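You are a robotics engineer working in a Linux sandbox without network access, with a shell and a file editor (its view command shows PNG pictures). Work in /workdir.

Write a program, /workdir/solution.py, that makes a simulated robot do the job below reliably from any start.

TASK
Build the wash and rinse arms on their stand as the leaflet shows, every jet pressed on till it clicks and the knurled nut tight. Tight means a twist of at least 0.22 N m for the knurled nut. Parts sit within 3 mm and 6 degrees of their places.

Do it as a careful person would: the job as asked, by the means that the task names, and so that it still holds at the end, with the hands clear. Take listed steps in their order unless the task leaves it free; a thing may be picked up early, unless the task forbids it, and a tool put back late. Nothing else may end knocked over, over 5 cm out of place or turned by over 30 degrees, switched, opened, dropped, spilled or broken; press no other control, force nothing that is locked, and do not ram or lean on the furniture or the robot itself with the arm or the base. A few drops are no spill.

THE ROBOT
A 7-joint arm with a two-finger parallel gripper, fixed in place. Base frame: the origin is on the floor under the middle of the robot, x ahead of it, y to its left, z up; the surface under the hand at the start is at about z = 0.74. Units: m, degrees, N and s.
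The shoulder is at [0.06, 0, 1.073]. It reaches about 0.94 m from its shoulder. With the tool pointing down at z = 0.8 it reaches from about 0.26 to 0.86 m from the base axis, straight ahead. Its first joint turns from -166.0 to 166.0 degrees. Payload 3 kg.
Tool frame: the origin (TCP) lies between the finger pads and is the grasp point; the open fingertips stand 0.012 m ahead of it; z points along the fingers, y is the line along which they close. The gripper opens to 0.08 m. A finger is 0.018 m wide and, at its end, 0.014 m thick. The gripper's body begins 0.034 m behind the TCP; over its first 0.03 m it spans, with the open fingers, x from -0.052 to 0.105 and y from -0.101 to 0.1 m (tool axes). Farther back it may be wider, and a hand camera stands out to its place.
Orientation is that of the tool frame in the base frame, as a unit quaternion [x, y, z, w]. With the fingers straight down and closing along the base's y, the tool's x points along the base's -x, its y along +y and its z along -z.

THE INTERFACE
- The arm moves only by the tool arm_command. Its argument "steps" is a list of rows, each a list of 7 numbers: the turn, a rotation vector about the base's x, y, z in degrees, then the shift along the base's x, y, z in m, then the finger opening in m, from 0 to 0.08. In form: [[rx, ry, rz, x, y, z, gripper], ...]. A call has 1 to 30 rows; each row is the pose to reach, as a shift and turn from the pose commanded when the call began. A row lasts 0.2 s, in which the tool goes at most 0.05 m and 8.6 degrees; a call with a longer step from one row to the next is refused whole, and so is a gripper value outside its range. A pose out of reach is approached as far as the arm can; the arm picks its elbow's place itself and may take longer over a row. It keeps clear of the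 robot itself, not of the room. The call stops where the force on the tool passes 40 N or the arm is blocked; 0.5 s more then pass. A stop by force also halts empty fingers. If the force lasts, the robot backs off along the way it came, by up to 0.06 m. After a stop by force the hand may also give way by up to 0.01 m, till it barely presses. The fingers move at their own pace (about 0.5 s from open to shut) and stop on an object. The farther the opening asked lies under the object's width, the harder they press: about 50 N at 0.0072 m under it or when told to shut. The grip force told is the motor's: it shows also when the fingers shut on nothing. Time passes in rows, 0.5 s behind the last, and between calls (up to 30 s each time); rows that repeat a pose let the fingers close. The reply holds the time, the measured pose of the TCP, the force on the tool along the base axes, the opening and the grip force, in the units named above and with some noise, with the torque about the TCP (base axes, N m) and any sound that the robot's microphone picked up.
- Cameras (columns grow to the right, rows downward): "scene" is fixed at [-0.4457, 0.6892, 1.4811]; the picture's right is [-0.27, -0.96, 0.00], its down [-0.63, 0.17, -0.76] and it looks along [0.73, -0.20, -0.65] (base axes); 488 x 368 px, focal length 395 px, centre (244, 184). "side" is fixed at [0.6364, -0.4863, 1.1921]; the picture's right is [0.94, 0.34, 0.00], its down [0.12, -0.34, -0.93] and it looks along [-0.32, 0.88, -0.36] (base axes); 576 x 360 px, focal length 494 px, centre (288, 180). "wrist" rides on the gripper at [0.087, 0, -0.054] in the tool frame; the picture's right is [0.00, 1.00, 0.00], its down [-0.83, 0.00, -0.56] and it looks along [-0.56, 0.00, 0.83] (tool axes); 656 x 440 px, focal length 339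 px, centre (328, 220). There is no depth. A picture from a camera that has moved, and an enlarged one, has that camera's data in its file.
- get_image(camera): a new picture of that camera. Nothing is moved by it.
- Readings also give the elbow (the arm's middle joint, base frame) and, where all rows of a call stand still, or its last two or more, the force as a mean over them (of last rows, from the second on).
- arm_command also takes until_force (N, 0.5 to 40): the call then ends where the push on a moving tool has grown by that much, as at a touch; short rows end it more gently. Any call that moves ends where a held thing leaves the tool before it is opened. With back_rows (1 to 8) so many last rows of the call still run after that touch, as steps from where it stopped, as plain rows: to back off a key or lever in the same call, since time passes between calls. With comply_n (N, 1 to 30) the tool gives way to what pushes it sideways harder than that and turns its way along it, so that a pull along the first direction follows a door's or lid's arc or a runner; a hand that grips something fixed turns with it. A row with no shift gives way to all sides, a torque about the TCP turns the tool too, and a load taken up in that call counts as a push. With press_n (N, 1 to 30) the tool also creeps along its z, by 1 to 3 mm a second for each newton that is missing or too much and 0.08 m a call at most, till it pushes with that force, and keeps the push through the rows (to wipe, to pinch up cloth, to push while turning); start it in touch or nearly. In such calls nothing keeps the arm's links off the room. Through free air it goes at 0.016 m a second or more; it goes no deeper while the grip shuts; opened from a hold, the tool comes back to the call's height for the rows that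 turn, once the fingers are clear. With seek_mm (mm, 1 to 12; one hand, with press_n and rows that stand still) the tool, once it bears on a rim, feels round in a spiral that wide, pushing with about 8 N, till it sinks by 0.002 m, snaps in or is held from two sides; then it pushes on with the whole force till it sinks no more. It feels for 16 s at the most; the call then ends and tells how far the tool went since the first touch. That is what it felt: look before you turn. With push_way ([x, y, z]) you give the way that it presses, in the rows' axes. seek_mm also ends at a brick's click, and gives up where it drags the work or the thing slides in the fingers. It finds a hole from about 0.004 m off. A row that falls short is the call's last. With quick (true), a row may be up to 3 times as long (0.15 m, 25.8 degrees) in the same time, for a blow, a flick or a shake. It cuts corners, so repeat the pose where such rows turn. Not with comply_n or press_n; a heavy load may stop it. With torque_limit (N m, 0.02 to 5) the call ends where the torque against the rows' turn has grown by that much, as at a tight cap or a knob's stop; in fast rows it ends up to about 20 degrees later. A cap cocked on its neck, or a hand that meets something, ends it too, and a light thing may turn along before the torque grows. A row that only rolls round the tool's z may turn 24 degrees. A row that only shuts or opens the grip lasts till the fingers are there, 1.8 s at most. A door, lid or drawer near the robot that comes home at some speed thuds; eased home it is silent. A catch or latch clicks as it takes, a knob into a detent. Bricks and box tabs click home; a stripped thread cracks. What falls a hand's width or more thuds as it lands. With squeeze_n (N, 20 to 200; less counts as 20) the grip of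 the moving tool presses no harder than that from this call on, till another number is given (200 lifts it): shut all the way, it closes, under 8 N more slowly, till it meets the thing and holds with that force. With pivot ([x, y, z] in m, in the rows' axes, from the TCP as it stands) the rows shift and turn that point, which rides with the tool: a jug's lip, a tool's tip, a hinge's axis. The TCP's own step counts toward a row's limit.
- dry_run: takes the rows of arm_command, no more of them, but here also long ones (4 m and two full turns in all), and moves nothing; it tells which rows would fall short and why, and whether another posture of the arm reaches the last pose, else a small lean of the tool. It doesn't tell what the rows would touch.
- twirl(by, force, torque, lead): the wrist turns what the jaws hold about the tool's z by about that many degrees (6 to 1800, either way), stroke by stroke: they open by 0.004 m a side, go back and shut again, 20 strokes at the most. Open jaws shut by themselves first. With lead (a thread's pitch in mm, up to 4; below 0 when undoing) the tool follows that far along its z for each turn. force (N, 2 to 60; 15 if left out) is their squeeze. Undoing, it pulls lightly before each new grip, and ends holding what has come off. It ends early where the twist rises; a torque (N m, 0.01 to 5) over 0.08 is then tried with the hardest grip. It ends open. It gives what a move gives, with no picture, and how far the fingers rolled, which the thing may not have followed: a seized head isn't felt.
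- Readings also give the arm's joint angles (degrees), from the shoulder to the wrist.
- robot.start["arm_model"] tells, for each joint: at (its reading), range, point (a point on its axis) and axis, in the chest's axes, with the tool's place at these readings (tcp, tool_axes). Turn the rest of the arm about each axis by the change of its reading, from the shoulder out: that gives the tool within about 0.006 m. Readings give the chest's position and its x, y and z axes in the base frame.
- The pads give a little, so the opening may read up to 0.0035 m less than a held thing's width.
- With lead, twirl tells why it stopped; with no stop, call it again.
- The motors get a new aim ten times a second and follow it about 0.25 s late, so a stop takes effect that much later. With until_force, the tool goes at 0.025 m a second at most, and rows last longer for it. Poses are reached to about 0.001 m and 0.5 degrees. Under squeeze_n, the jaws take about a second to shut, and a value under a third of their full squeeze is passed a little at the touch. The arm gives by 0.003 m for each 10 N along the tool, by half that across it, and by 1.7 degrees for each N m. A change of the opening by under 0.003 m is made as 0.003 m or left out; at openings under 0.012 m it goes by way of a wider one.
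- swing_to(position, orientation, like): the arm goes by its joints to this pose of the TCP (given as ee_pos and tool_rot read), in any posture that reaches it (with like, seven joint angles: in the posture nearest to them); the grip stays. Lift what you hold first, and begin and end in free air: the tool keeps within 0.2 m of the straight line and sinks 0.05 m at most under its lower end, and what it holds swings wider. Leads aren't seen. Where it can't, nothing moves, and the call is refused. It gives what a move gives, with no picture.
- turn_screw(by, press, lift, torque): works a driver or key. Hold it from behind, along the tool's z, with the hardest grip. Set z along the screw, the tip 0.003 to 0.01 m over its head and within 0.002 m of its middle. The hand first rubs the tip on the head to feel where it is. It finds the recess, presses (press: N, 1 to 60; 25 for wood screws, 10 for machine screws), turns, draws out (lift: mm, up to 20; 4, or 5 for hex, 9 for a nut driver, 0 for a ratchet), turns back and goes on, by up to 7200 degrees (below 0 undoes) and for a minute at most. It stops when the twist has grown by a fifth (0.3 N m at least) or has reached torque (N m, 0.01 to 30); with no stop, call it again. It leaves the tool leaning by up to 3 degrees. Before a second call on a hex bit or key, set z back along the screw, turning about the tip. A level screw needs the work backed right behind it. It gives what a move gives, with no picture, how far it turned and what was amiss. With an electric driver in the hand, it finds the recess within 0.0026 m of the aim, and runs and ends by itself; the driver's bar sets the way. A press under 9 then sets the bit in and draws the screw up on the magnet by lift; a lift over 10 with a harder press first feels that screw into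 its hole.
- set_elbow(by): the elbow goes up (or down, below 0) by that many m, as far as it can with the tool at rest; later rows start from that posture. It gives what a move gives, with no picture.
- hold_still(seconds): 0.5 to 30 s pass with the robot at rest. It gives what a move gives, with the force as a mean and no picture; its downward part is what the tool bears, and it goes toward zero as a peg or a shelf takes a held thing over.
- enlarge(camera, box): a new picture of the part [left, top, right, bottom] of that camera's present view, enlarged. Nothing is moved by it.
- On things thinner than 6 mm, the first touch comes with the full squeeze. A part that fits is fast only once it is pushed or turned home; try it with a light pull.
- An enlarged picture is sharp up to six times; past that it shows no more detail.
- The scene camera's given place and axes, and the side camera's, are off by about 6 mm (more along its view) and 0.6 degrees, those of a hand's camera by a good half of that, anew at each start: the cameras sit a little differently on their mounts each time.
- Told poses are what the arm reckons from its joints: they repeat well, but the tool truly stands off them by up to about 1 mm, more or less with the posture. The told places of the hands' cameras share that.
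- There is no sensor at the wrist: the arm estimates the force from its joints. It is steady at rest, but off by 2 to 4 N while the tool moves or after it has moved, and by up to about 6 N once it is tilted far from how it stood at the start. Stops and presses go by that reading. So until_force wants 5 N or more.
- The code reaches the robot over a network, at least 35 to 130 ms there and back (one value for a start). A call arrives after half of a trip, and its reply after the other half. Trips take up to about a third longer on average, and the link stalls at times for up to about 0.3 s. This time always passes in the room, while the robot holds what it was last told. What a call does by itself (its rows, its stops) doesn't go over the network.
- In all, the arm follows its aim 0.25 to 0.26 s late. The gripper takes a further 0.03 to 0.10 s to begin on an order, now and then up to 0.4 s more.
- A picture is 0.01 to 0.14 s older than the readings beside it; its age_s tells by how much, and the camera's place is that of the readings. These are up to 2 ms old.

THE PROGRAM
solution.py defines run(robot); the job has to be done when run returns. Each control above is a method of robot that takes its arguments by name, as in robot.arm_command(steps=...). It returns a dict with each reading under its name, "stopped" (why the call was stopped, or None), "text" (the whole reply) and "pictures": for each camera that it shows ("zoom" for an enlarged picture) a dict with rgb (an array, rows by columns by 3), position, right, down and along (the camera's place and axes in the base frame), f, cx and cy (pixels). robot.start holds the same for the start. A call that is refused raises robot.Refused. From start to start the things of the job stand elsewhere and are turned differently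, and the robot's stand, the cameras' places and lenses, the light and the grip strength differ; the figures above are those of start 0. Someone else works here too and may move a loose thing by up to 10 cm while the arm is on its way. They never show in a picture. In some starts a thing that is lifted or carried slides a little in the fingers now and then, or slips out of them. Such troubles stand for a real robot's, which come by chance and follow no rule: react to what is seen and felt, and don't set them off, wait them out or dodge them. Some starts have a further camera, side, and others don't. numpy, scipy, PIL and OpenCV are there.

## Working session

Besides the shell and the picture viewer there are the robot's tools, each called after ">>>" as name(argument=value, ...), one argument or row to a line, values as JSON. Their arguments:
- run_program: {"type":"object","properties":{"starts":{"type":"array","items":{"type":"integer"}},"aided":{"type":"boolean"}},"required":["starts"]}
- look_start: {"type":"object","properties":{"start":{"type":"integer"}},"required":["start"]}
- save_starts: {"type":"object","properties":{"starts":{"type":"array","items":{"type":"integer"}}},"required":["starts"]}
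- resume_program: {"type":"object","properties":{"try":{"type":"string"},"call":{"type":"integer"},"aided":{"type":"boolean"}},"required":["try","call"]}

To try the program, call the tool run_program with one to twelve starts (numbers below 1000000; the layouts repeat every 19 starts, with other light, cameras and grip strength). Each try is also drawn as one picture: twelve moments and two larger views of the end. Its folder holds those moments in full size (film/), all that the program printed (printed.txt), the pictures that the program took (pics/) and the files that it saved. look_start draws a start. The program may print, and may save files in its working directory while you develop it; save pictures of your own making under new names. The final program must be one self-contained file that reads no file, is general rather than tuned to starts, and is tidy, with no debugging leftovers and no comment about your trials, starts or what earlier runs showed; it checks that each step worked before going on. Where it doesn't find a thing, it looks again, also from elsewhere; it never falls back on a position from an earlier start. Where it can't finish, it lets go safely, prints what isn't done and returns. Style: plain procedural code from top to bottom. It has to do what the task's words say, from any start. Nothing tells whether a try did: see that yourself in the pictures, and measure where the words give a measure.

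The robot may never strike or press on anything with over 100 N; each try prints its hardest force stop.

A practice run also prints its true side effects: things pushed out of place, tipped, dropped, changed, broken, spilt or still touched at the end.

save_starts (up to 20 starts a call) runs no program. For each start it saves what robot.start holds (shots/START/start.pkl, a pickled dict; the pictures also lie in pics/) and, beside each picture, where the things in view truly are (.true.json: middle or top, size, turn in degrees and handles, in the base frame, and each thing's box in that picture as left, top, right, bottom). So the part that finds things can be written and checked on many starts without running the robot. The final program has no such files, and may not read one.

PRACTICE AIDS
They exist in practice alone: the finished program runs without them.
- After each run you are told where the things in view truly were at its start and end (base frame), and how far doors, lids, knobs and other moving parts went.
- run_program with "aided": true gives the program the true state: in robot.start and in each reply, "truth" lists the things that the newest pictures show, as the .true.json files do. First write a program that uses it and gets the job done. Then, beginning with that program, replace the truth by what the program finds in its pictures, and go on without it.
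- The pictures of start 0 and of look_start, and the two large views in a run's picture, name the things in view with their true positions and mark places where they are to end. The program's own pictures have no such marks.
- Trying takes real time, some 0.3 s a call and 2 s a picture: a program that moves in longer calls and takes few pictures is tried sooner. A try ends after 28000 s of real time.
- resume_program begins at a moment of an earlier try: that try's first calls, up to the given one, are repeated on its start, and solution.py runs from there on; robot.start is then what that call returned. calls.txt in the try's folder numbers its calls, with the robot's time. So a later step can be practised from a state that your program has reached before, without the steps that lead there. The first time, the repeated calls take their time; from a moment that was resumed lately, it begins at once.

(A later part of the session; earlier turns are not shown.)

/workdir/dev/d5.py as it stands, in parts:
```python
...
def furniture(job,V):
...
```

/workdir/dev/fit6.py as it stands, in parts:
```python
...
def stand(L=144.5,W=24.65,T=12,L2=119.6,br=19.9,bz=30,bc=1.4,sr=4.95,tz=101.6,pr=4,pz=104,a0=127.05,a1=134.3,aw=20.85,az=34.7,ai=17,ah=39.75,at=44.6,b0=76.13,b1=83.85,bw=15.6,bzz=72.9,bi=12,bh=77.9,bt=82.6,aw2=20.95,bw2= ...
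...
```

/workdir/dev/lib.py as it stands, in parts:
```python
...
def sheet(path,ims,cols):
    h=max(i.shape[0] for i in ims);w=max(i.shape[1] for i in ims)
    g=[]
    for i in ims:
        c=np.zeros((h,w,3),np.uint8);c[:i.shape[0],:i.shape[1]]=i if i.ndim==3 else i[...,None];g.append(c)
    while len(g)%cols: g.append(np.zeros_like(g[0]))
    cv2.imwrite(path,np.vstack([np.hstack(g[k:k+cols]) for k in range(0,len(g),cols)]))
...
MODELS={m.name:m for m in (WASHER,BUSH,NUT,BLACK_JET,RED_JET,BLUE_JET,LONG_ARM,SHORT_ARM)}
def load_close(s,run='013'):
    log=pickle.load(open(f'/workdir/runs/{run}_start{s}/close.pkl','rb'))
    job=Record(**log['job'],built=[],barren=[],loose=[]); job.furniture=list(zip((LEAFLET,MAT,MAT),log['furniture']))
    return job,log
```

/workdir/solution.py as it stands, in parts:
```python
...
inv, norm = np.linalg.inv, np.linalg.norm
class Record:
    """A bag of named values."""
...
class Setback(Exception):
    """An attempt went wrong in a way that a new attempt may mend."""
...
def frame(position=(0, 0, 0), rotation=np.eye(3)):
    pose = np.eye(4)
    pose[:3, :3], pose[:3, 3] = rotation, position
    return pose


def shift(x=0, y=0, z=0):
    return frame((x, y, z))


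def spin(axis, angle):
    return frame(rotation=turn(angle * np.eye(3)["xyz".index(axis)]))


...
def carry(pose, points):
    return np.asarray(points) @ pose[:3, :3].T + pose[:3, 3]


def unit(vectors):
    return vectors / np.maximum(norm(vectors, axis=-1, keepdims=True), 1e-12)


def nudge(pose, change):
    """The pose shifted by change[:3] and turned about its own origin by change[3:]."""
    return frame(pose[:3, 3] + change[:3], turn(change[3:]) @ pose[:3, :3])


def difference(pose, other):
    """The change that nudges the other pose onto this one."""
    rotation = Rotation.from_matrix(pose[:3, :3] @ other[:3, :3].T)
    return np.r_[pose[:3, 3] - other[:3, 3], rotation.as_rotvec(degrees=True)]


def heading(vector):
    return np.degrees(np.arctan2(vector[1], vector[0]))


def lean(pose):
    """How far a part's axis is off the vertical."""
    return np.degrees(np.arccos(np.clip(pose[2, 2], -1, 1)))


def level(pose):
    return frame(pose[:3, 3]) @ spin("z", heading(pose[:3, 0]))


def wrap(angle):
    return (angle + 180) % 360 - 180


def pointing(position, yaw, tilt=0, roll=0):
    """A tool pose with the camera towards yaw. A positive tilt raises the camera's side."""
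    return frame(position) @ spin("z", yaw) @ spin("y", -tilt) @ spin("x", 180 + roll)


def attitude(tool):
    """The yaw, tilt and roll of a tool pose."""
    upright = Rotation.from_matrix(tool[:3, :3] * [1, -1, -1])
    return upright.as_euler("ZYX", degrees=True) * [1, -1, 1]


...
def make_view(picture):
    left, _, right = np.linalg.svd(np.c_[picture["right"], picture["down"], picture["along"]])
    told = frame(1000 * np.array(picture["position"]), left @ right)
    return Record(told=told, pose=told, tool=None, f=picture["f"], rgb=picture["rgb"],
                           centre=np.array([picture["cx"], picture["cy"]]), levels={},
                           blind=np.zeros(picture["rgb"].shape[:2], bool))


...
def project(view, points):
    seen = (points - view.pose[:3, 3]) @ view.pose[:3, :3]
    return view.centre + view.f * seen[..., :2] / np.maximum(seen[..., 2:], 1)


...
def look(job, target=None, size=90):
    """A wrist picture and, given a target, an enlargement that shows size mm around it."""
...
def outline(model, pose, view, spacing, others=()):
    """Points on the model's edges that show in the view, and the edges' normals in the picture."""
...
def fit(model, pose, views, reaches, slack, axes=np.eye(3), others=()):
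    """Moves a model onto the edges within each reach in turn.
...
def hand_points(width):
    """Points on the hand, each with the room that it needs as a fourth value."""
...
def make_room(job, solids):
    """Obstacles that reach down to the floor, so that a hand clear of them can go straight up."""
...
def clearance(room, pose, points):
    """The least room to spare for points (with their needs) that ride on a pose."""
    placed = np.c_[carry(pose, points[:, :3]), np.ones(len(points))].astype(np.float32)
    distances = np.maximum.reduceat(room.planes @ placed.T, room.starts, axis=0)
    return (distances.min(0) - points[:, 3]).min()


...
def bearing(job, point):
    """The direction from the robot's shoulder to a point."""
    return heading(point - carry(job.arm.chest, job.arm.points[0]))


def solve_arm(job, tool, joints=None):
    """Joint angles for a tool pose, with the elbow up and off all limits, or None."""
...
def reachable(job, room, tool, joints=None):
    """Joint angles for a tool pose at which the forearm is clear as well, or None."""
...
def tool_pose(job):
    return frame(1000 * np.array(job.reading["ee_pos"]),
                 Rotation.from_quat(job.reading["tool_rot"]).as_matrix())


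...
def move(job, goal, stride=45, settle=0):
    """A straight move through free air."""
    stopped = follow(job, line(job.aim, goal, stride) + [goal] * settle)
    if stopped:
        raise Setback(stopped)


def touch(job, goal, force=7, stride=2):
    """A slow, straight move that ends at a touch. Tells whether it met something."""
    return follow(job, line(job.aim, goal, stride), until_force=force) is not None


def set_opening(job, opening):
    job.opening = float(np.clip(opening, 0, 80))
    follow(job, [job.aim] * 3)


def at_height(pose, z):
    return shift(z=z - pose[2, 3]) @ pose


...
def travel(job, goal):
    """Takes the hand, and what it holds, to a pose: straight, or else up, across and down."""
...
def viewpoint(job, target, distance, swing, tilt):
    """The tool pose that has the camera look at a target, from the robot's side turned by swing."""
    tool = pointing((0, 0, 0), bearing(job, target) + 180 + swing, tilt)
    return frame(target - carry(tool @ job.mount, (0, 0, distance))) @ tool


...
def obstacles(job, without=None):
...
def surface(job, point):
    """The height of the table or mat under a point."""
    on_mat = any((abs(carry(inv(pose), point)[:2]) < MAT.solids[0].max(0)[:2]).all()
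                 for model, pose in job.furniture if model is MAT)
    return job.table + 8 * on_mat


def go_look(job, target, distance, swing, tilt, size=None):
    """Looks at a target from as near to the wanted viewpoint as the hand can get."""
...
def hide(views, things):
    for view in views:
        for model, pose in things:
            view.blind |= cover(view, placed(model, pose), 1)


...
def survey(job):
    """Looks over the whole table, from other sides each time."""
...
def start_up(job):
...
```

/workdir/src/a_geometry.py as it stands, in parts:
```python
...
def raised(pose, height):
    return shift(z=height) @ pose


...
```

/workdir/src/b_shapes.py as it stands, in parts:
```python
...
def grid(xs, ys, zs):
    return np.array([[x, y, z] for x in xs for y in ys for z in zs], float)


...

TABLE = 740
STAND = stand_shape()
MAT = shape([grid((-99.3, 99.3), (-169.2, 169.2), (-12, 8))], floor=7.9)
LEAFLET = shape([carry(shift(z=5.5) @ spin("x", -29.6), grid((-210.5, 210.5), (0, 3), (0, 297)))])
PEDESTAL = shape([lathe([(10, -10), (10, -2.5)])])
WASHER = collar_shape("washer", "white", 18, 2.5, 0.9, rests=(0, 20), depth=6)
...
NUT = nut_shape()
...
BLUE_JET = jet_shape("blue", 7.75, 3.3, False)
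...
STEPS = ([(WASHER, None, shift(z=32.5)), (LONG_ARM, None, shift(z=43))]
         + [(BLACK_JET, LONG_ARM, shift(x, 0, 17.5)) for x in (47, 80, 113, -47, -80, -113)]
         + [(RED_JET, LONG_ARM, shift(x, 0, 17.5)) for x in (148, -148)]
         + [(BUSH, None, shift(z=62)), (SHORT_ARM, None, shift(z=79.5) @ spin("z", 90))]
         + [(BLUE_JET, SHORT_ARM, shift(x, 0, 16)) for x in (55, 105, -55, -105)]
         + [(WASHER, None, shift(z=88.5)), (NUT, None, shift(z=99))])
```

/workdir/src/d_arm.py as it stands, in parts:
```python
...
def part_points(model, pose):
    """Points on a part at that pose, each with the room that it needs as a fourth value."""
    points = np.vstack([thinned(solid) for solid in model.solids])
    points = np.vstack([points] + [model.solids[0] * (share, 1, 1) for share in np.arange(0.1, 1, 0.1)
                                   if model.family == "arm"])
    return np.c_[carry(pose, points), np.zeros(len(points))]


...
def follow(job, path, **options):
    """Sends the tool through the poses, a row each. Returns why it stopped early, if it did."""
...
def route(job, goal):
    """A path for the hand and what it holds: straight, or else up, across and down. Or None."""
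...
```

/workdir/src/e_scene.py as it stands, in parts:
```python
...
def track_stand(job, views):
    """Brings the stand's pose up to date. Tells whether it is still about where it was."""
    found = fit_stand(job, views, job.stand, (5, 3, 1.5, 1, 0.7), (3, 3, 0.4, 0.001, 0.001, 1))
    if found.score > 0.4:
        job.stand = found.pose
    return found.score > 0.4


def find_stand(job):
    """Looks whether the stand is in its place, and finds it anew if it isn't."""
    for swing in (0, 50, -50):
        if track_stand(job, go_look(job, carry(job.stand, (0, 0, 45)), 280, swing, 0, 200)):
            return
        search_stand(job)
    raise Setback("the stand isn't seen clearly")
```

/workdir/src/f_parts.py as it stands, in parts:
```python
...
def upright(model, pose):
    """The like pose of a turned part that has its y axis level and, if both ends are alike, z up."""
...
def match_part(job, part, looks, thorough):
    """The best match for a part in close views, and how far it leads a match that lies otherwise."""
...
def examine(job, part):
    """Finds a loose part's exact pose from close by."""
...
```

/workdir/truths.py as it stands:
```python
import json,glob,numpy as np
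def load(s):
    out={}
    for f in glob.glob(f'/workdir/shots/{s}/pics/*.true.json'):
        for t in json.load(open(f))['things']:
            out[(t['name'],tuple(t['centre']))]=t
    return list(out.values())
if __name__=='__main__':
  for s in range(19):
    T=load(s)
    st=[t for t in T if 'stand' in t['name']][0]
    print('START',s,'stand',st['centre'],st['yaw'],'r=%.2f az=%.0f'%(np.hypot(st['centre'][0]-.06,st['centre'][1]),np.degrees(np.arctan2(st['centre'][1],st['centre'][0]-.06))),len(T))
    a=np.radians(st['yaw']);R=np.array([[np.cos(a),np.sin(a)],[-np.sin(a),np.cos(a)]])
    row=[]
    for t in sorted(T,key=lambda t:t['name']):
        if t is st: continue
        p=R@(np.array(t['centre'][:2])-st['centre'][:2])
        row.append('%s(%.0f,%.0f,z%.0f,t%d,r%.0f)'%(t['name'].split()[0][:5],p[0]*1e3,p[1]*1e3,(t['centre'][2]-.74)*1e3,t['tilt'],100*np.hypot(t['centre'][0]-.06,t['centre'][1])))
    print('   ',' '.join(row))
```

```bash
cd /workdir && cat > src/g_handling.py <<'EOF'


# ---------------------------------------------------------------- taking and setting down

def work_left(model, tilt):
    """What it costs to leave a part at this lean: little if it then falls upright."""
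    tilt = abs(wrap(tilt))
    if model.family == "collar":
        tilt = min(tilt, 180 - tilt)
    return tilt if tilt < 24 else 120 + abs(tilt - 90)


def grips(model):
    """Ways to close on a part: the frame between the fingers, the width, the line that they press
    on, and the cost of the grip."""
    width, middle = 2 * model.radius, shift(z=np.mean(model.flank))
    flank = grid([0], [0], np.linspace(min(model.flank), max(model.flank), 21))
    if model.family == "arm":
        sides = [spin("z", yaw) @ shift(-model.hub - 16) for yaw in (0, 180)]
    else:
        sides = [middle @ spin("z", yaw) for yaw in range(0, 360, 15)]
    ways = [(side @ spin("y", -tilt), width, carry(side @ inv(middle), flank),
             abs(tilt) if abs(tilt) <= SLANT else 100 + work_left(model, tilt - np.clip(tilt, -27, 44)))
            for side in sides for tilt in range(-180, 180, 5)]
    if 90 in getattr(model, "rests", ()):
        ways += [(spin("x", end) @ spin("y", tilt), 2 * model.half, grid(np.linspace(-3, 3, 21), [0], [0]), 350)
                 for end in (90, -90) for tilt in range(0, 360, 10)]
    return ways


def near_room(job, point, without=None):
    """The obstacles that a hand at that point could meet."""
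    return make_room(job, [solid for solid in obstacles(job, without) if norm(
        np.maximum(abs(solid.mean(0) - point) - np.ptp(solid, axis=0) / 2, 0)[:2]) < 300])


def best_hold(part, room, tool, width, line_pressed):
    """The cheapest way to shift and open the hand at a grip so that it's clear and holds well."""
    holds = []
    for across, depth, _ in grid((0, -2.5, 2.5, -5, 5), np.arange(2.5, 12.6, 1), [0]):
        pose = tool @ shift(-across, 0, -depth)
        pressed = carry(inv(pose) @ part.pose, line_pressed)
        on_pad = (abs(pressed[:, 0]) < 7.5) & (abs(pressed[:, 2] - 2) < 8.01)
        overlap = np.mean(on_pad) * norm(pressed[-1] - pressed[0])
        if overlap > 1.2:
            cost = 30 / overlap + 1.5 * abs(across) + abs(depth - part.model.depth)
            holds += [(cost + extra, pose, width + gap) for gap, extra in ((16, 0), (10, 6), (6, 20))]
    if clearance(room, tool @ shift(z=-16), hand_points(width)) > -4:
        for cost, pose, opening in sorted(holds, key=lambda hold: hold[0]):
            if all(clearance(room, pose, hand_points(size)) > 0 for size in (opening, width)):
                return cost, pose, opening
    return np.inf, None, None


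def plan_grasp(job, part, straight):
    """The best grasp of a part. Straight asks for one along its axis, where there is a choice."""
    room, options, best = near_room(job, part.pose[:3, 3], part), [], Record(cost=np.inf)
    liked = attitude(job.aim)[0] + 50 * part.tries
    for grip, width, line_pressed, work in grips(part.model):
        tool = part.pose @ grip @ spin("x", 180)
        if tool[2, 2] < -0.55 and abs(tool[2, 1]) < 0.42:
            yaw, tilt, roll = attitude(tool)
            cost = work * (1 + 2 * straight) + abs(roll) / 2 + abs(tilt) / 10 + abs(wrap(yaw - liked)) / 40
            options += [(cost, work, tool, width, line_pressed)] * bool(tilt > -36)
    for cost, work, tool, width, line_pressed in sorted(options, key=lambda option: option[0]):
        if cost + 6 > best.cost:
            break
        if all(reachable(job, room, raised(tool, z)) is not None for z in (7, 45)):
            extra, pose, opening = best_hold(part, room, tool, width, line_pressed)
            if cost + extra < best.cost:
                best = Record(cost=cost + extra, tool=pose, opening=opening, width=width, ready=work < 100)
    if best.cost == np.inf:
        raise Setback(f"the fingers can't get at the {part.model.name}")
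    return best


def steer(job, goal):
    """The aim that brings the tool to a pose, given how far it stands off its aim now."""
    return frame(np.clip((job.aim - tool_pose(job))[:3, 3], -1.5, 1.5)) @ goal


def pick(job, part, grasp):
    """Grasps a part, after a last look at it, and lifts it."""
    model = part.model
    set_opening(job, grasp.opening)
    if not travel(job, raised(grasp.tool, 35)):
        raise Setback(f"there is no free way to the {model.name}")
    views = look(job, part.pose[:3, 3], 130 if model.family == "arm" else 60)
    found = fit(model, part.pose, views[1:], (2.5, 1.5, 1, 0.7), (1.5, 1.5, 0.2, 0.5, 0.5, 0.5),
                others=[thing for thing in job.furniture if thing[0] is MAT])
    if found.score < 0.25:
        raise Setback(f"the {model.name} has been moved")
    tool = frame((found.pose - part.pose)[:3, 3] * (1, 1, 0)) @ grasp.tool
    move(job, steer(job, raised(tool, 22)))
    if touch(job, steer(job, tool), 10, 4) and tool_pose(job)[2, 3] > tool[2, 3] + 2:
        raise Setback(f"the fingers met something beside the {model.name}")
    set_opening(job, grasp.width - 11)
    width, pose = 1000 * job.reading["width"], inv(tool_pose(job)) @ found.pose
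    if not -4 < width - grasp.width < 2.5:
        set_opening(job, grasp.opening)
        raise Setback(f"the fingers missed the {model.name}")
    job.loose.remove(part)
    if model is WASHER and part.pose[2, 3] > surface(job, part.pose[:3, 3]) + 7:
        job.furniture.append((PEDESTAL, level(part.pose)))
    job.held = Record(model=model, pose=shift(y=-pose[1, 3]) @ pose, width=width, tries=part.tries)
    move(job, raised(job.aim, 30), 10)


def check_grip(job, views):
    """Measures how the part really sits in the fingers, and masks it in the views."""
    held, tool = job.held, views[0].tool
    expected, axes = tool @ held.pose, tool[:3, :3]
    found = fit(held.model, expected, views[1:], (1.5, 1, 0.7, 0.5), (1, 0.4, 0.3, 0.7, 2, 1), axes)
    slid = [fit(held.model, nudge(expected, np.r_[axes @ (x, 0, z), tilt * axes[:, 1]]), views[1:],
                (3, 2, 1.2, 0.7, 0.5), (3, 0.4, 3, 0.7, 8, 1), axes)
            for x, z, tilt in grid((-3, 3), (-2, 2, 6), (-15, 0, 15))]
    found = max([found] + [other for other in slid if other.score > found.score + 0.06],
                key=lambda other: other.score)
    held.pose = inv(tool) @ found.pose
    hide(views, [(held.model, found.pose)])
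    return found.score > 0.25


def look_at_grip(job):
    return look(job, (job.aim @ job.held.pose)[:3, 3], 2.6 * getattr(job.held.model, "hub", 13 + job.held.model.radius / 2))


def free_spots(job, model):
    """Places on the mats that are clear of other things and well within reach, the nearest first."""
    spots = np.vstack([carry(pose, grid(np.arange(-60, 61, 20), np.arange(-130, 131, 20), [8]))
                       for kind, pose in job.furniture if kind is MAT])
    taken = np.vstack([part_points(part.model, part.pose)[:, :2] for part in job.loose]
                      + [[pose[:2, 3] for kind, pose in job.furniture if kind is PEDESTAL] + [(0, 0)]])
    crowding = np.maximum(45 + model.radius - norm(spots[:, None, :2] - taken, axis=2).min(1), 0)
    stretch = np.maximum(abs(norm((spots - carry(job.arm.chest, job.arm.points[0]))[:, :2], axis=1) - 550) - 120, 0)
    return spots[np.argsort(norm((spots - job.aim[:3, 3])[:, :2], axis=1) + 20 * crowding + 6 * stretch)]


def plan_set_down(job):
    """The tool pose that leaves the held part on a mat, as near to upright as can be."""
    held, options = job.held, []
    part, hand = part_points(held.model, held.pose), hand_points(held.width + 10)
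    for tilt in np.arange(-35, 56, 1.0):
        tool = pointing((0, 0, 0), 0, tilt)
        lowest = min(carry(tool, part[:, :3])[:, 2].min(), np.min(carry(tool, hand[:, :3])[:, 2] - hand[:, 3]))
        drop = carry(tool, part[:, :3])[:, 2].min() - lowest
        cost = work_left(held.model, lean(tool @ held.pose)) + 8 * drop + abs(tilt) / 10
        options.append((cost, shift(*-(tool @ held.pose)[:2, 3], 0.4 - lowest) @ tool))
    stance = min(options, key=lambda option: option[0])[1]
    turns = sorted(range(-180, 180, 20), key=abs)
    for spot in free_spots(job, held.model)[:60]:
        room = near_room(job, spot)
        for tool in (frame(spot) @ spin("z", attitude(job.aim)[0] + angle) @ stance for angle in turns):
            if (clearance(room, raised(tool, 4), np.vstack([hand, part])) > 3
                    and all(reachable(job, room, raised(tool, z)) is not None for z in (0, 30))
                    and route(job, raised(tool, 12))):
                return tool
    raise Setback(f"there is no room to set the {held.model.name} down")


def release(job, gap=10):
    """Opens the fingers off the held part, and returns the part as it then lies."""
    held, job.held = job.held, None
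    set_opening(job, held.width + gap)
    return Record(model=held.model, pose=tool_pose(job) @ held.pose, exact=False, tries=held.tries + 1)


def set_down(job):
    check_grip(job, look_at_grip(job))
    tool = plan_set_down(job)
    travel(job, raised(tool, 12))
    touch(job, steer(job, tool), 7)
    part = release(job)
    part.pose = part.pose if part.model.family == "arm" else frame(part.pose[:3, 3])
    job.loose.append(part)
    move(job, raised(job.aim, 30), 10)
    return part


def fetch(job, model, straight):
    """Gets a part of this kind into the fingers, standing it up first if need be."""
    parts = [part for part in job.loose if part.model is model]
    if not parts:
        raise Setback(f"no {model.name} is in sight")
    parts.sort(key=lambda part: norm((part.pose - job.stand)[:3, 3]))
    part = parts[job.setbacks % len(parts)]
    part.tries = job.setbacks
    for _ in range(6):
        examine(job, part)
        grasp = plan_grasp(job, part, straight)
        pick(job, part, grasp)
        if grasp.ready:
            return
        part = set_down(job)
    raise Setback(f"the {model.name} won't stand up")
EOF
cat > src/h_assembly.py <<'EOF'


# ---------------------------------------------------------------- building

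def seat(job, step):
    """Where a step's part belongs, and how far above that it first meets its nipple or the spindle."""
    model, carrier, place = step
    if carrier is None:
        return job.stand @ place, SPINDLE_TOP + model.half - place[2, 3]
    return job.stand @ next(part.pose for part in job.built if part.model is carrier) @ place, 8


def sight_seat(job, step, views):
    """Brings the stand's pose, and that of the arm that carries a step's part, up to date."""
    if not track_stand(job, views):
        return False
    for arm in [part for part in job.built if part.model is step[1]]:
        others = [(part.model, job.stand @ part.pose) for part in job.built if part is not arm]
        found = fit(arm.model, job.stand @ arm.pose, views, (3, 2, 1.2, 0.7, 0.5),
                    (0.5, 0.5, 0.2, 0.2, 0.05, 1), (job.stand @ arm.pose)[:3, :3], others + [(STAND, job.stand)])
        if found.score < 0.25:
            return False
        arm.pose = inv(job.stand) @ found.pose
    return True


def lowest_release(job, step, tool):
    """The tool pose, at or above this one, at which the hand is clear of the spindle and the stack."""
    model, carrier, _ = step
    if model.family in ("arm", "jet"):
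        return tool
    tips = carry(tool, grid((-9, 9), [0], [12]))[:, 2].min()
    bottom = seat(job, step)[0][2, 3] - model.half
    return raised(tool, max(0, bottom + 1 - tips, job.table + SPINDLE_TOP - 29 - tool[2, 3]))


def plan_mount(job, step):
    """The turn of the held part about its axis at which the hand can best bring it to its place."""
    model, carrier, place = step
    held, (target, entry), room = job.held, seat(job, step), near_room(job, job.stand[:3, 3])
    liked = heading((target - job.stand)[:3, 3]) if carrier else bearing(job, target[:3, 3]) + 180
    tools = {yaw: target @ spin("z", yaw) @ inv(held.pose)
             for yaw in range(0, 360, 180 if model.family == "arm" else 5)}
    for yaw, tool in sorted(tools.items(), key=lambda item: abs(wrap(attitude(item[1])[0] - liked))):
        low = lowest_release(job, step, tool)
        if (clearance(room, raised(low, 3), hand_points(held.width + 8)) > 0
                and all(reachable(job, room, raised(tool, z)) is not None for z in (0, entry + 30))):
            return yaw
    return None


def thread_on(job, step, tool, entry):
    """Feels the held part's bore onto its peg. The tool pose is the one with the part in its place."""
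    needed = 1.3 if step[0] is NUT else 4.5
    for offset in OFFSETS:
        aim = frame(level(tool)[:3, :2] @ offset) @ tool
        move(job, steer(job, raised(aim, entry + 3)), 8)
        touch(job, steer(job, raised(aim, entry - needed - 1)))
        if tool_pose(job)[2, 3] < aim[2, 3] + entry - needed:
            return aim
        move(job, raised(job.aim, 3))
    raise Setback(f"the {step[0].name} doesn't go on")


def mount(job, step):
    """Carries the held part to its place, measures both, puts it on and lets go."""
    model = step[0]
    for attempt in range(4):
        yaw, (target, entry) = plan_mount(job, step), seat(job, step)
        if yaw is None or not travel(job, raised(target @ spin("z", yaw) @ inv(job.held.pose), entry + 30)):
            raise Setback(f"the {model.name} can't be put on as it is held")
        before, views = job.held.pose, look_at_grip(job)
        if not check_grip(job, views):
            raise Setback(f"the {model.name} sits oddly in the fingers")
        views = [views[0], look(job, raised(target, entry - model.half)[:3, 3], 70)[1]]
        hide(views, [(model, views[0].tool @ job.held.pose)])
        if not sight_seat(job, step, views):
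            find_stand(job)
        elif norm(difference(job.held.pose, before)[3:]) < 4:
            break
    else:
        raise Setback(f"the place for the {model.name} isn't seen clearly")
    target, entry = seat(job, step)
    tool = target @ spin("z", yaw) @ inv(job.held.pose)
    job.sounds = ""
    tool = thread_on(job, step, tool, entry)
    if model.family == "jet":
        touch(job, raised(tool, -7), 16, 1)
    elif model is not NUT:
        touch(job, steer(job, raised(lowest_release(job, step, tool), 0.5)), 10, 4)
    release(job, 8)
    move(job, raised(job.aim, 25), 10)


def press_jet(job, step):
    """Presses a jet home with the shut fingertips, unless it has clicked already."""
    target, _ = seat(job, step)
    tip = pointing(carry(target, (0, 0, step[0].half + 12)), attitude(job.aim)[0])
    for force in (22, 28, 34):
        if "snap" in job.sounds or "click" in job.sounds:
            break
        move(job, raised(tip, 15))
        set_opening(job, 0)
        move(job, raised(tip, 4))
        touch(job, raised(tip, -force / 2), force, 1)
        move(job, raised(tip, 15))
    return "snap" in job.sounds or "click" in job.sounds


def find_seated(job, step):
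    """Looks at a step's place. Returns the part's pose, there or higher up its peg, or None."""
    model, (target, entry) = step[0], seat(job, step)
    arm, looks = model.family == "arm", []
    for swing in (-35, 45, 130):
        group = go_look(job, target[:3, 3], 260 if arm else 180, swing, 10, 170 if arm else 80)
        if not track_stand(job, group):
            continue
        looks += group if arm else group[1:]
        target = seat(job, step)[0]
        fits = [fit(model, raised(target, z), looks, (2.5, 1.5, 1, 0.7), (0.5, 0.5, 2, 1.5, 1.5, 1), others=built(job))
                for z in np.arange(0, entry + 2, 3)]
        found = max(fits, key=lambda found: found.score)
        if found.score > 0.33 and (len(looks) > 2 or not arm):
            return found.pose
    return None


def tighten_nut(job, step):
    """Runs the nut down its thread till it is seated and takes the torque."""
    tight, target = False, seat(job, step)[0]
    for _ in range(9):
        pose = find_seated(job, step)
        if pose is None:
            return
        height = pose[2, 3] - target[2, 3]
        if tight and height < 1.5:
            job.tight = True
            return
        set_opening(job, 2 * NUT.radius + 12)
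        tool = pointing(carry(seat(job, step)[0], (0, 0, height + np.mean(NUT.flank) + NUT.depth)),
                        bearing(job, target[:3, 3]) + 180)
        if not travel(job, raised(tool, 25)) or touch(job, steer(job, tool), 12, 4):
            raise Setback("the fingers can't get at the nut")
        job.reading = job.robot.twirl(by=1080, force=15, torque=TORQUE, lead=1.5)
        job.aim, job.opening = tool_pose(job), 1000 * job.reading["width"]
        tight = "torque asked for" in (job.reading["stopped"] or "")
        move(job, raised(job.aim, 25), 10)


def build_step(job, step):
    """Fetches a step's part, puts it on and checks that it sits in its place."""
    model, carrier, place = step
    pose = find_seated(job, step) if job.setbacks else None
    if pose is None:
        fetch(job, model, job.setbacks > 0)
        mount(job, step)
    if model.family == "jet" and not press_jet(job, step):
        raise Setback(f"the {model.name} doesn't click")
    if model is NUT:
        tighten_nut(job, step)
    pose, target = find_seated(job, step), seat(job, step)[0]
    if pose is None:
        raise Setback(f"the {model.name} isn't in its place")
    error = difference(pose, target)
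    if abs(error[2]) > 2 or norm(error[3:]) > 4 or model is NUT and not job.tight:
        raise Setback(f"the {model.name} doesn't sit right")
    job.built.append(Record(model=model, pose=inv(job.stand) @ pose))


def regroup(job):
    """After a setback: backs off, frees the hand and takes stock of the table anew."""
    clear = at_height(job.aim, max(job.aim[2, 3], job.table + 140))
    if touch(job, clear, 15, 5) and job.held:
        release(job)
    move(job, clear)
    if job.held:
        set_down(job)
    set_opening(job, 50)
    find_stand(job)
    survey(job)
EOF
cat > src/y_main.py <<'EOF'


# ---------------------------------------------------------------- the job

def begin(robot):
    """The record of all that is known about the robot and the table."""
    model, start = robot.start["arm_model"], robot.start
    axes = Rotation.from_matrix(np.transpose(model["tool_axes"])).as_matrix()
    arm = Record(at=np.array(model["at"]), range=np.array(model["range"]), points=1000 * np.array(model["point"]),
                 axes=unit(np.array(model["axis"])), chest=frame(1000 * np.array(start["chest position"])),
                 tool=frame(1000 * np.array(model["tcp"]), axes))
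    job = Record(robot=robot, arm=arm, reading=start, opening=1000 * start["width"], held=None, sounds="",
                 table=TABLE, told_error=np.zeros(6), stand=None, home=None, furniture=[], loose=[], barren=[],
                 built=[], tight=False, surveys=0, setbacks=0)
    job.aim = tool_pose(job)
    job.mount = job.told_mount = inv(job.aim) @ make_view(start["pictures"]["wrist"]).told
    return job


def run(robot):
    job = begin(robot)
    while len(job.built) < len(STEPS) and job.setbacks < 8:
        try:
            if job.home is None:
                start_up(job)
                survey(job)
            elif job.setbacks:
                regroup(job)
            build_step(job, STEPS[len(job.built)])
            job.setbacks, job.barren = 0, []
        except (Setback, robot.Refused) as trouble:
            print(f"Step {len(job.built) + 1}: {trouble}")
            job.setbacks += 1
    try:
        move(job, at_height(job.aim, max(job.aim[2, 3], job.table + 200)))
    except (Setback, robot.Refused) as trouble:
        print(trouble)
    left = [model.name for model, _, _ in STEPS[len(job.built):]]
    print("Not done: " + ", ".join(left) if left else "All parts are on, and the nut is tight.")
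EOF
python3 - <<'EOF'
p='src/b_shapes.py'; s=open(p).read()
s=s.replace('TABLE = 740\n','''TABLE = 740  # about; the calibration measures it
SPINDLE_TOP = 103.7
TORQUE = 0.32  # N m
SLANT = 25  # how far off its axis a part may be held when it's put on
# Where to try a bore that doesn't go on at once: along and across the wrist camera's line of sight.
OFFSETS = ((0, 0), (1.1, 0), (-1.1, 0), (0, 1), (0, -1), (2.2, 0), (-2.2, 0), (1.3, 1.3), (-1.3, -1.3),
           (1.3, -1.3), (-1.3, 1.3))

''')
open(p,'w').write(s)
EOF
cat > dev/z_log.py <<'EOF'


import pickle as _pickle, time as _time, traceback as _tb
_L = open('log.txt', 'w'); _J = []; _N = [0, 0]
np.set_printoptions(suppress=True, precision=1, linewidth=200)
def _log(*a):
    print('%3d %5.0f' % (_N[0], _J[0].reading['time_s'] if _J else 0), *a, file=_L, flush=True)
def _wrap(name, after=None, before=None):
    f = globals()[name]
    def g(*a, **k):
        c = before(*a, **k) if before else None
        r = f(*a, **k)
        if after: after(r, c, *a, **k)
        return r
    globals()[name] = g
def _rel(p): return (inv(_J[0].stand) @ p)[:3, 3]
def _pic(tag, views, items):
    ims = []
    for v in views:
        im = v.rgb[:, :, ::-1].copy()
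        for k, (m, p) in enumerate(items):
            b, v.blind = v.blind, np.zeros_like(v.blind)
            P, _ = outline(m, p, v, 5); v.blind = b
            for u in project(v, P): cv2.circle(im, (int(u[0]*8-4), int(u[1]*8-4)), 5, [(0,255,255),(255,0,255),(0,255,0)][k%3], -1, cv2.LINE_AA, 3)
        ims.append(im)
    _N[1] += 1
    if ims: cv2.imwrite('d%03d_%s.jpg' % (_N[1], tag.replace(' ', '_')), np.hstack(ims))
    return 'd%03d' % _N[1]
class _Robot:
    def __init__(s, r): s._r = r; s.start = r.start; s.Refused = r.Refused
    def __getattr__(s, n):
        f = getattr(s._r, n)
        def g(**k):
            _N[0] += 1; r = f(**k)
            if r.get('heard') or r.get('stopped'): _log('   <', n, 'heard=%s' % r.get('heard'), (r.get('stopped') or '')[:70], 'z%.1f' % (1000*r['ee_pos'][2]-_J[0].table), r['wrist_force'], r.get('fingers rolled', ''))
            return r
        return g
_fits = []
_wrap('fit', lambda r, c, m, p, v, *a, **k: (_fits.append((m, p, v, r)), _fits.__delitem__(slice(0, -40))))
_wrap('begin', lambda r, c, *a: _J.append(r))
_wrap('calibrate', lambda r, c, job, *a: _log('cal', job.stand[:3, 3], '%.1f' % heading(job.stand[:3, 0]), difference(job.mount, job.told_mount)))
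_wrap('survey', lambda r, c, job: _log('survey', ' '.join('%s(%.0f,%.0f|%.2f)' % (p.model.name[:3], *_rel(p.pose)[:2], p.score) for p in job.loose)))
_last = {}
def _m(r, c, job, part, looks, th): _last['m'] = (r, looks); _log(' match', part.model.name, len(looks), th, '%.2f+%.2f' % (r[0].score, r[1]), _rel(r[0].pose), 'lean %.0f' % lean(r[0].pose), _pic('match', [g[1] for g in looks[-2:]], [(part.model, r[0].pose)]) if r[0].score < .5 else '')
_wrap('match_part', _m)
_wrap('plan_grasp', lambda r, c, job, part, s: _log(' grasp cost %.0f' % r.cost, attitude(r.tool), (inv(r.tool) @ part.pose)[:3, 3], 'open %.0f' % r.opening, r.ready, 'cpu %.1f' % (_time.process_time() - c)), lambda *a: _time.process_time())
_wrap('pick', lambda r, c, job, part, g: _log(' picked sc %.2f' % _fits[-1][3].score, difference(_fits[-1][3].pose, part.pose), 'w %.1f' % job.held.width))
def _g(r, c, job, views):
    tight = _fits[-19][3].score; best = max(f[3].score for f in _fits[-18:])
    _log(' grip %.2f/%.2f' % (tight, best), difference(job.held.pose, c), _pic('grip', views[1:], [(job.held.model, views[0].tool @ job.held.pose)]))
_wrap('check_grip', _g, lambda job, v: job.held.pose)
def _s(r, c, job, step, views):
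    t = seat(job, step)[0]
    _log(' seat', r, ' '.join('%.2f' % f[3].score for f in _fits[-(2 if step[1] else 1):]), difference(t, c), _pic('seat', views[1:], built(job)))
_wrap('sight_seat', _s, lambda job, step, v: seat(job, step)[0])
_wrap('thread_on', lambda r, c, job, step, tool, e: _log(' threaded at', (inv(level(tool)) @ r)[:2, 3], 'yaw', attitude(tool)))
_wrap('plan_set_down', lambda r, c, job: _log(' set down', _rel(r), attitude(r), 'lean %.0f' % lean(r @ job.held.pose), 'cpu %.1f' % (_time.process_time() - c)), lambda *a: _time.process_time())
_wrap('release', None, lambda job, *a: _log(' release z%.1f' % (tool_pose(job)[2, 3] - job.table), job.reading['wrist_force']))
def _f(r, c, job, step):
    if r is None: _log(' seated None', _pic('none', _fits[-1][2][-2:], [(step[0], seat(job, step)[0])]))
    else:
        sc = [f[3].score for f in _fits if f[3].pose is r][0]
        _log(' seated %.2f' % sc, difference(r, seat(job, step)[0]), _pic('seated', _fits[-1][2][-1:], [(step[0], r)]))
_wrap('find_seated', _f)
_wrap('search_stand', lambda r, c, job: _log('stand found', job.stand[:3, 3], '%.2f' % _fits[-1][3].score))
_wrap('build_step', None, lambda job, step: _log('STEP', len(job.built) + 1, step[0].name, step[2][:3, 3]))
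_init = Setback.__init__
def _sb(s, why): _init(s, why); _log('SETBACK', why)
Setback.__init__ = _sb
_run = run
def run(robot):
    try: _run(_Robot(robot))
    except Exception: _log(_tb.format_exc()); print(_tb.format_exc()[-900:])
    _log('END cpu %.0f' % _time.process_time())
EOF
cat > build.sh <<'EOF'
#!/bin/bash
cd /workdir; if [ "$1" = final ]; then cat src/[a-y]*.py > solution.py; else cat src/[a-y]*.py dev/z_log.py $1 > solution.py; fi; python3 -m py_compile solution.py && wc -l solution.py; rm -rf __pycache__
EOF
chmod +x build.sh; ./build.sh
cat > dev/g1.py <<'EOF'
from lib import *
for s in eval(sys.argv[1]):
    job,log=load_close(s); job.stand=raised(job.stand,.5); job.table+=.5; job.furniture=[(m,raised(p,.5)) for m,p in job.furniture]
    job.arm=log['job']['arm']; job.held=None; job.opening=50
    job.loose=[Record(model=MODELS[n],pose=p,exact=MODELS[n].family=='arm',tries=0) for n,p,sc,L in log['parts']]
    job.aim=viewpoint(job,job.stand[:3,3],300,0,0); job.reading={'joint angles':solve_arm(job,job.aim)}
    row=[]
    for part,(n,p,sc,L) in zip(list(job.loose),log['parts']):
        L=[g for g in L if g][:2]
        f,lead=match_part(job,part,L,n=='bush'); part.pose=f.pose; part.exact=True
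        t0=time.time()
        try:
            g=plan_grasp(job,part,False); txt='%s l%.0f c%.0f %s %s o%.0f'%(n[:5],lean(f.pose),g.cost,attitude(g.tool)[1:].round(),(inv(g.tool)@part.pose)[[0,2],3].round(),g.opening)
            job.held=Record(model=part.model,pose=inv(g.tool)@part.pose,width=g.width)
            if not g.ready:
                T=plan_set_down(job); txt+=' ->t%.0f l%.0f'%(attitude(T)[1],lean(T@job.held.pose))
            job.held=None
        except Setback as e: txt=n+' '+str(e)
        row.append(txt+' %.1fs'%(time.time()-t0)); job.loose.remove(part)
    print(s,'\n  '+'\n  '.join(' | '.join(row[k:k+3]) for k in range(0,len(row),3)))
EOF
cd dev; export OMP_NUM_THREADS=1; (python3 g1.py 0,4 > ../tmp/fa.txt &  python3 g1.py 11,12, > ../tmp/fb.txt; wait); cat ../tmp/fa.txt ../tmp/fb.txt
```

```text
1548 solution.py
0 
  long  l2 c5 [-0. -2.] [40.  8.] o47 0.0s | short l7 c9 [ 3. -6.] [35.  8.] o39 0.0s | red j l1 c4 [-1.  0.] [0. 4.] o34 0.1s
  red j l1 c4 [-1.  0.] [0. 4.] o34 0.1s | blue  l90 c234 [-25.   0.] [-3. 11.] o32 ->t-25 l90 0.3s | blue  l91 c376 [40.  2.] [-5.  8.] o29 ->t-0 l90 3.4s
  blue  l90 c155 [50.  0.] [-4.  9.] o22 ->t-32 l8 1.3s | blue jet the fingers can't get at the blue jet 4.4s | nut l24 c20 [-9.  0.] [-1.  6.] o50 0.3s
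  black l0 c4 [ 0. -0.] [0. 4.] o34 0.1s | black l132 c226 [ 3. -0.] [ 2. 10.] o34 ->t36 l99 0.1s | black l0 c4 [ 0. -0.] [0. 4.] o34 0.1s
  black l0 c4 [-0.  0.] [0. 4.] o34 0.1s | black l0 c11 [ 0. -0.] [-5.  4.] o34 1.1s | black l90 c236 [45. -0.] [-0. 11.] o34 ->t45 l90 0.3s
  washe l1 c8 [-1. -0.] [0. 6.] o52 0.1s | washe l1 c8 [-1.  0.] [0. 6.] o52 0.1s | bush l1 c3 [-1. -0.] [-0.  8.] o42 0.1s
4 
  long  l1 c5 [ 0. -1.] [40.  8.] o47 0.0s | short l1 c8 [1. 0.] [35.  8.] o39 0.0s | red j l1 c4 [-0.  1.] [0. 4.] o34 0.1s
  red j l0 c4 [-0.  0.] [0. 4.] o34 0.1s | blue  l90 c125 [-35.  -0.] [5. 7.] o32 ->t32 l23 0.1s | blue  l90 c128 [-30.  -0.] [3. 8.] o32 ->t40 l20 0.2s
  blue jet the fingers can't get at the blue jet 1.4s | blue  l91 c139 [-26.  -0.] [5. 9.] o32 ->t42 l23 0.2s | nut l1 c9 [-5. -1.] [0. 6.] o50 0.1s
  black l0 c4 [0. 0.] [-0.  4.] o34 0.1s | black l1 c4 [-0.  1.] [0. 4.] o34 0.1s | black l0 c4 [0. 0.] [-0.  4.] o34 0.1s
  black l0 c4 [-0.  0.] [0. 4.] o34 0.1s | black l0 c4 [0. 0.] [0. 4.] o34 0.1s | black l90 c126 [-35.  -0.] [5. 7.] o34 ->t32 l23 0.1s
  washe l1 c8 [-0. -1.] [-0.  6.] o52 0.1s | washe l0 c9 [-0. -0.] [-0.  6.] o52 0.3s | bush l23 c20 [11. 16.] [ 0. 10.] o42 0.4s
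11 
  long  l0 c8 [0. 0.] [40.  8.] o47 0.0s | short l9 c10 [-2. -9.] [35.  8.] o39 0.0s | red j l1 c33 [-20.  -1.] [-1.  9.] o34 1.3s
  red jet the fingers can't get at the red jet 2.3s | blue  l91 c125 [-36.  -0.] [5. 7.] o32 ->t32 l23 0.2s | blue  l89 c123 [-34.  -0.] [5. 7.] o32 ->t32 l23 0.1s
  blue  l90 c125 [-35.  -0.] [5. 7.] o32 ->t32 l23 0.2s | blue  l90 c126 [55.  0.] [-4.  7.] o32 ->t-23 l12 0.1s | nut l8 c6 [ 8. -0.] [0. 6.] o50 0.1s
  black l0 c4 [ 0. -0.] [0. 4.] o34 0.1s | black l1 c4 [ 1. -1.] [-0.  4.] o34 0.1s | black l0 c4 [ 0. -0.] [0. 4.] o34 0.1s
  black l0 c9 [-5. -0.] [-0.  4.] o34 0.1s | black l1 c4 [ 1. -0.] [-0.  4.] o34 0.1s | black l1 c4 [ 0. -0.] [0. 4.] o34 0.1s
  washe l1 c19 [-11.  -0.] [-0.  6.] o52 0.5s | washe l2 c9 [-1.  1.] [0. 6.] o52 0.1s | bush l2 c20 [-16.   1.] [0. 8.] o42 0.7s
12 
  long  l0 c5 [-0. -0.] [40.  7.] o47 0.0s | short l1 c6 [-0. -1.] [35.  8.] o39 0.0s | red j l0 c4 [-0. -0.] [0. 4.] o34 0.1s
  red j l1 c9 [-5.  0.] [-0.  4.] o34 0.2s | blue  l90 c129 [50. -0.] [-4.  7.] o32 ->t-25 l15 0.1s | blue  l90 c128 [50.  0.] [-4.  7.] o32 ->t-25 l15 0.1s
  blue jet the fingers can't get at the blue jet 4.0s | blue  l90 c133 [45.  0.] [-5.  7.] o32 ->t-27 l18 0.1s | nut l1 c4 [-1. -0.] [0. 6.] o50 0.1s
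  black l0 c4 [ 0. -0.] [-0.  4.] o34 0.1s | black l0 c4 [ 0. -0.] [0. 4.] o34 0.1s | black l0 c4 [-0.  0.] [-0.  4.] o34 0.1s
  black l0 c5 [-0. -0.] [0. 4.] o34 0.3s | black l0 c5 [-0. -0.] [-0.  4.] o34 0.4s | black l90 c234 [45. -0.] [-0. 11.] o34 ->t45 l90 0.2s
  washe l1 c8 [-1. -1.] [0. 6.] o52 0.1s | washe l1 c8 [-1. -0.] [-0.  6.] o52 0.1s | bush the fingers can't get at the bush 0.7s
```

```bash
cd /workdir/dev && cat > g2.py <<'EOF'
from lib import *
ims=[]
first=True
for s,idx in ((0,(5,7)),(4,(6,)),(11,(3,)),(12,(6,17))):
    job,log=load_close(s); job.stand=raised(job.stand,.5); job.table+=.5; job.furniture=[(m,raised(p,.5)) for m,p in job.furniture]
    job.arm=log['job']['arm']; job.held=None; job.opening=50
    if first:
        first=False; print(job.arm.range.T)
        for tilt,roll in ((0,0),(10,0),(20,0),(30,0),(45,0),(-30,0),(0,10),(0,20)):
            yaw=90 if roll else 0 if tilt>=0 else 180
            r=[r for r in range(700,1050,5) if solve_arm(job,pointing((60+r,0,756),yaw,tilt,roll)) is not None]; print(tilt,roll,max(r),solve_arm(job,pointing((60+max(r),0,756),yaw,tilt,roll)).round())
    for i in idx:
        n,p,sc,L=log['parts'][i]; L=[g for g in L if g][:2]; part=Record(model=MODELS[n],pose=p)
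        f,lead=match_part(job,part,L,n=='bush'); c=f.pose[:3,3]
        print(s,n,'r %.0f'%norm(c[:2]-(60,0)),'lean %.0f'%lean(f.pose),'axis vs radial %.0f'%wrap(heading(f.pose[:3,2])-bearing(job,c)),'z %.1f'%(c[2]-job.table),[(carry(inv(q),c)[:2].round(1),round(wrap(heading(f.pose[:3,2])-heading(q[:3,0])))) for m,q in job.furniture if m is LEAFLET or norm(q[:3,3]-c)<260])
        ims.append(L[0][0].rgb[70:370,128:528,::-1])
sheet('../tmp/a.png',ims,3)
EOF
python3 g2.py | sed 's/array//g'
```

```text
[[-164.  -99. -164.    6. -164.  -33. -209.]
 [ 164.   99.  164.  174.  164.  179.  119.]]
0 0 795 [  -0.   77.   -0.   39.   -0.   63. -180.]
10 0 830 [  -0.   83.   -0.   32.   -0.   55. -180.]
20 0 855 [  -0.   83.   -0.   35.   -0.   42. -180.]
30 0 875 [  -0.   87.   -0.   33.   -0.   30. -180.]
45 0 885 [  -0.   87.    0.   39.   -0.    8. -180.]
-30 0 875 [ 0. 87. -0. 33. -0. 30.  0.]
0 10 760 [-0. 77. -0. 38. -0. 75. 90.]
0 20 720 [-0. 75. -0. 41. -0. 84. 90.]
0 blue jet r 495 lean 91 axis vs radial -131 z 7.9 [(([ 472.6, -297. ]), -71), (([ 109.6, -108.3]), -73)]
0 blue jet r 557 lean 90 axis vs radial -20 z 7.7 [(([ 249.9, -169.5]), 68), (([-110.1,   24.3]), 66)]
4 blue jet r 848 lean 123 axis vs radial -149 z 8.2 [(([ 372.1, -106.9]), -99), (([120.7,  75.6]), -104)]
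11 red jet r 869 lean 3 axis vs radial -71 z 16.7 [(([-218. ,  -65.7]), 42), (([ 45.2, 169.3]), 42)]
12 blue jet r 709 lean 90 axis vs radial 83 z 7.9 [(([ 355.2, -345.4]), 119), (([ 109.3, -124.5]), 119)]
12 bush r 848 lean 89 axis vs radial 40 z 13.0 [(([202.6, -26.6]), 100), (([-41.2, 195.3]), 100)]
```

View /workdir/tmp/a.png

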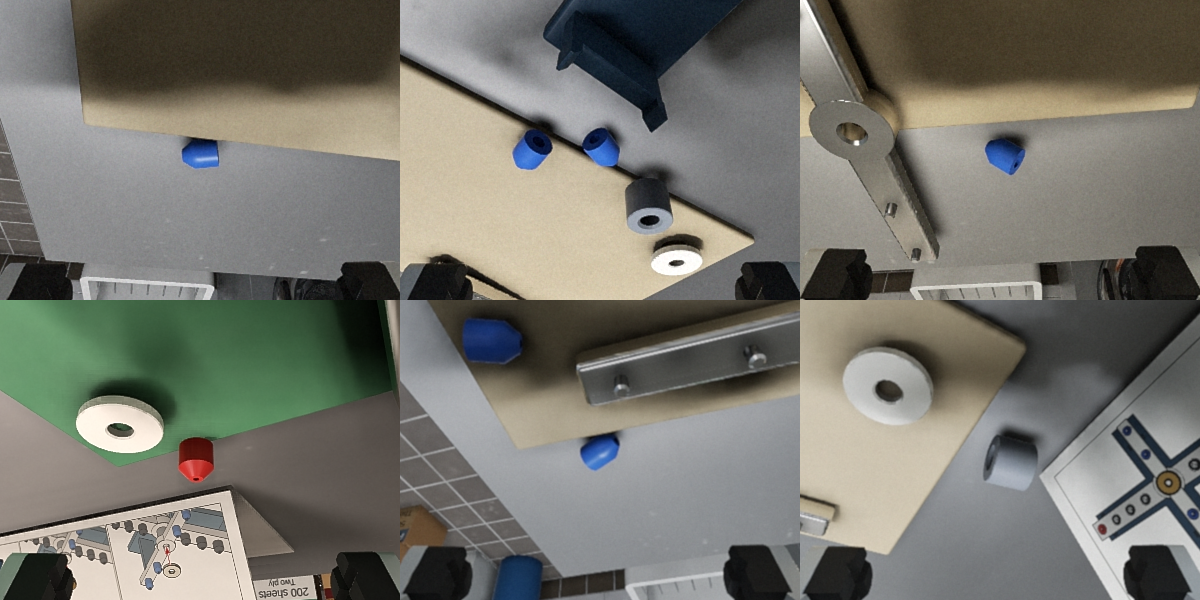

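```bash
cd /workdir && cat > dev/x10.py <<'EOF'

def run(robot):
    job = begin(_Robot(robot)); start_up(job); survey(job)
    parts=[p for p in job.loose if p.model is BLUE_JET and surface(job,p.pose[:3,3])>job.table+4]
    part=max(parts,key=lambda p:min(norm((p.pose-q.pose)[:2,3]) for q in job.loose if q is not p)); part.tries=0
    spot=free_spots(job,BLUE_JET)[0]
    set_opening(job,30); T=pointing(spot+(0,0,16),attitude(job.aim)[0]); travel(job,T)
    for k in range(14):
        move(job,raised(job.aim,-.5)); follow(job,[job.aim]*2)
        _log('tip z %.2f'%(tool_pose(job)[2,3]-job.table-8),job.reading.get('mean force'))
    move(job,raised(job.aim,30))
    for tilt,dz in ((0,11),(0,12),(0,13),(0,14),(0,15),(30,13),(30,15),(30,17),(0,16)):
      try:
        examine(job,part)
        c=carry(part.pose,(0,0,-3)); yaw=heading(part.pose[:3,2])
        if abs(wrap(yaw-bearing(job,c)))>90: yaw+=180
        g=Record(tool=pointing(c+(0,0,dz),yaw,tilt),opening=30,width=15.5)
        try: pick(job,part,g)
        except Setback as e:
            _log('FAIL',tilt,dz,e); set_opening(job,30); move(job,raised(job.aim,30))
            if part not in job.loose: job.loose.append(part)
            continue
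        move(job,shift(x=-40)@job.aim,45); move(job,shift(x=40)@job.aim,45)
        check_grip(job,look_at_grip(job))
        _log('OK',tilt,dz,job.reading['width'],job.held.pose[:3,3])
        move(job,raised(job.aim,-29.5),10); part=release(job); job.loose.append(part); move(job,raised(job.aim,30))
      except Setback as e:
        _log('FAIL2',tilt,dz,e); set_opening(job,30); survey(job)
        part=min([p for p in job.loose if p.model is BLUE_JET],key=lambda p:norm((p.pose-part.pose)[:2,3])); part.tries=0
EOF
./build.sh dev/x10.py
```

```text
1577 solution.py
```

>>> run_program(
  starts=[13],
)

```text
start 13: the program crashed; ended at 1 s after 4 calls; force stops 0; side effects: none; picture: runs/014_start13/film.png
truly, at the start (base frame, m): spray arm stand middle [0.354, 0.406, 0.792], turned -40.0 degrees; thrust washer middle [0.297, 0.693, 0.758], turned -45.0 degrees; long wash arm middle [0.122, 0.691, 0.76], turned 45.0 degrees; spacer bush middle [0.577, 0.463, 0.751], turned 141.0 degrees; short rinse arm middle [0.576, 0.115, 0.758], turned 16.0 degrees; thrust washer middle [0.622, 0.368, 0.758], turned -45.0 degrees; black wash jet middle [0.108, 0.556, 0.757], turned 28.0 degrees; black wash jet middle [0.191, 0.539, 0.757], turned 172.0 degrees; black wash jet middle [0.185, 0.66, 0.757], turned -142.0 degrees; black wash jet middle [0.105, 0.602, 0.757], turned -37.0 degrees; black wash jet middle [0.264, 0.614, 0.757], turned 142.0 degrees; black wash jet middle [0.104, 0.49, 0.757], turned -104.0 degrees; red drive jet middle [0.079, 0.794, 0.749], turned -40.0 degrees; red drive jet middle [0.237, 0.726, 0.757], turned 70.0 degrees; blue rinse jet middle [0.488, 0.227, 0.756], turned 145.0 degrees; blue rinse jet middle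 [0.528, 0.314, 0.756], turned 78.0 degrees
truly, at the end (base frame, m): spray arm stand middle [0.354, 0.406, 0.792], turned -40.0 degrees; thrust washer middle [0.297, 0.693, 0.758], turned -45.0 degrees; long wash arm middle [0.122, 0.691, 0.76], turned 45.0 degrees; spacer bush middle [0.577, 0.463, 0.751], turned 141.0 degrees; short rinse arm middle [0.576, 0.115, 0.758], turned 16.0 degrees; thrust washer middle [0.622, 0.368, 0.758], turned -45.0 degrees; black wash jet middle [0.108, 0.556, 0.757], turned 28.0 degrees; black wash jet middle [0.191, 0.539, 0.757], turned 172.0 degrees; black wash jet middle [0.185, 0.66, 0.757], turned -142.0 degrees; black wash jet middle [0.105, 0.602, 0.757], turned -37.0 degrees; black wash jet middle [0.264, 0.614, 0.757], turned 142.0 degrees; black wash jet middle [0.104, 0.49, 0.757], turned -104.0 degrees; red drive jet middle [0.079, 0.794, 0.749], turned -40.0 degrees; red drive jet middle [0.237, 0.726, 0.757], turned 70.0 degrees; blue rinse jet middle [0.488, 0.227, 0.756], turned 145.0 degrees; blue rinse jet middle [0.528, 0.314, 0.756], turned 78.0 degrees
Traceback (most recent call last):
  File "solution.py", line 1551, in run
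    job = begin(_Robot(robot)); start_up(job); survey(job)
                                ~~~~~~~~^^^^^
  File "solution.py", line 829, in start_up
    stand_looks, finger_looks = [search_stand(job)], []
                                 ~~~~~~~~~~~~^^^^^
  File "solution.py", line 1486, in g
    r = f(*a, **k)
  File "solution.py", line 813, in search_stand
    move(job, at_height(job.aim, max(job.aim[2, 3], job.table + 280)), 45)
    ~~~~^^^^^^^^^^^^^^^^^^^^^^^^^^^^^^^^^^^^^^^^^^^^^^^^^^^^^^^^^^^^^^^^^^
  File "solution.py", line 639, in move
    glide(job, line(job.aim, goal, stride) + [goal])
    ~~~~~^^^^^^^^^^^^^^^^^^^^^^^^^^^^^^^^^^^^^^^^^^^
  File "solution.py", line 633, in glide
    stopped = follow(job, path)
  File "solution.py", line 607, in follow
    reading = job.robot.arm_command(steps=rows, **options)
  File "solution.py", line 1508, in g
    _N[0] += 1; r = f(**k)
                    ~^^^^^
Refused: 0.0801 is not a number from 0 to 0.08
```

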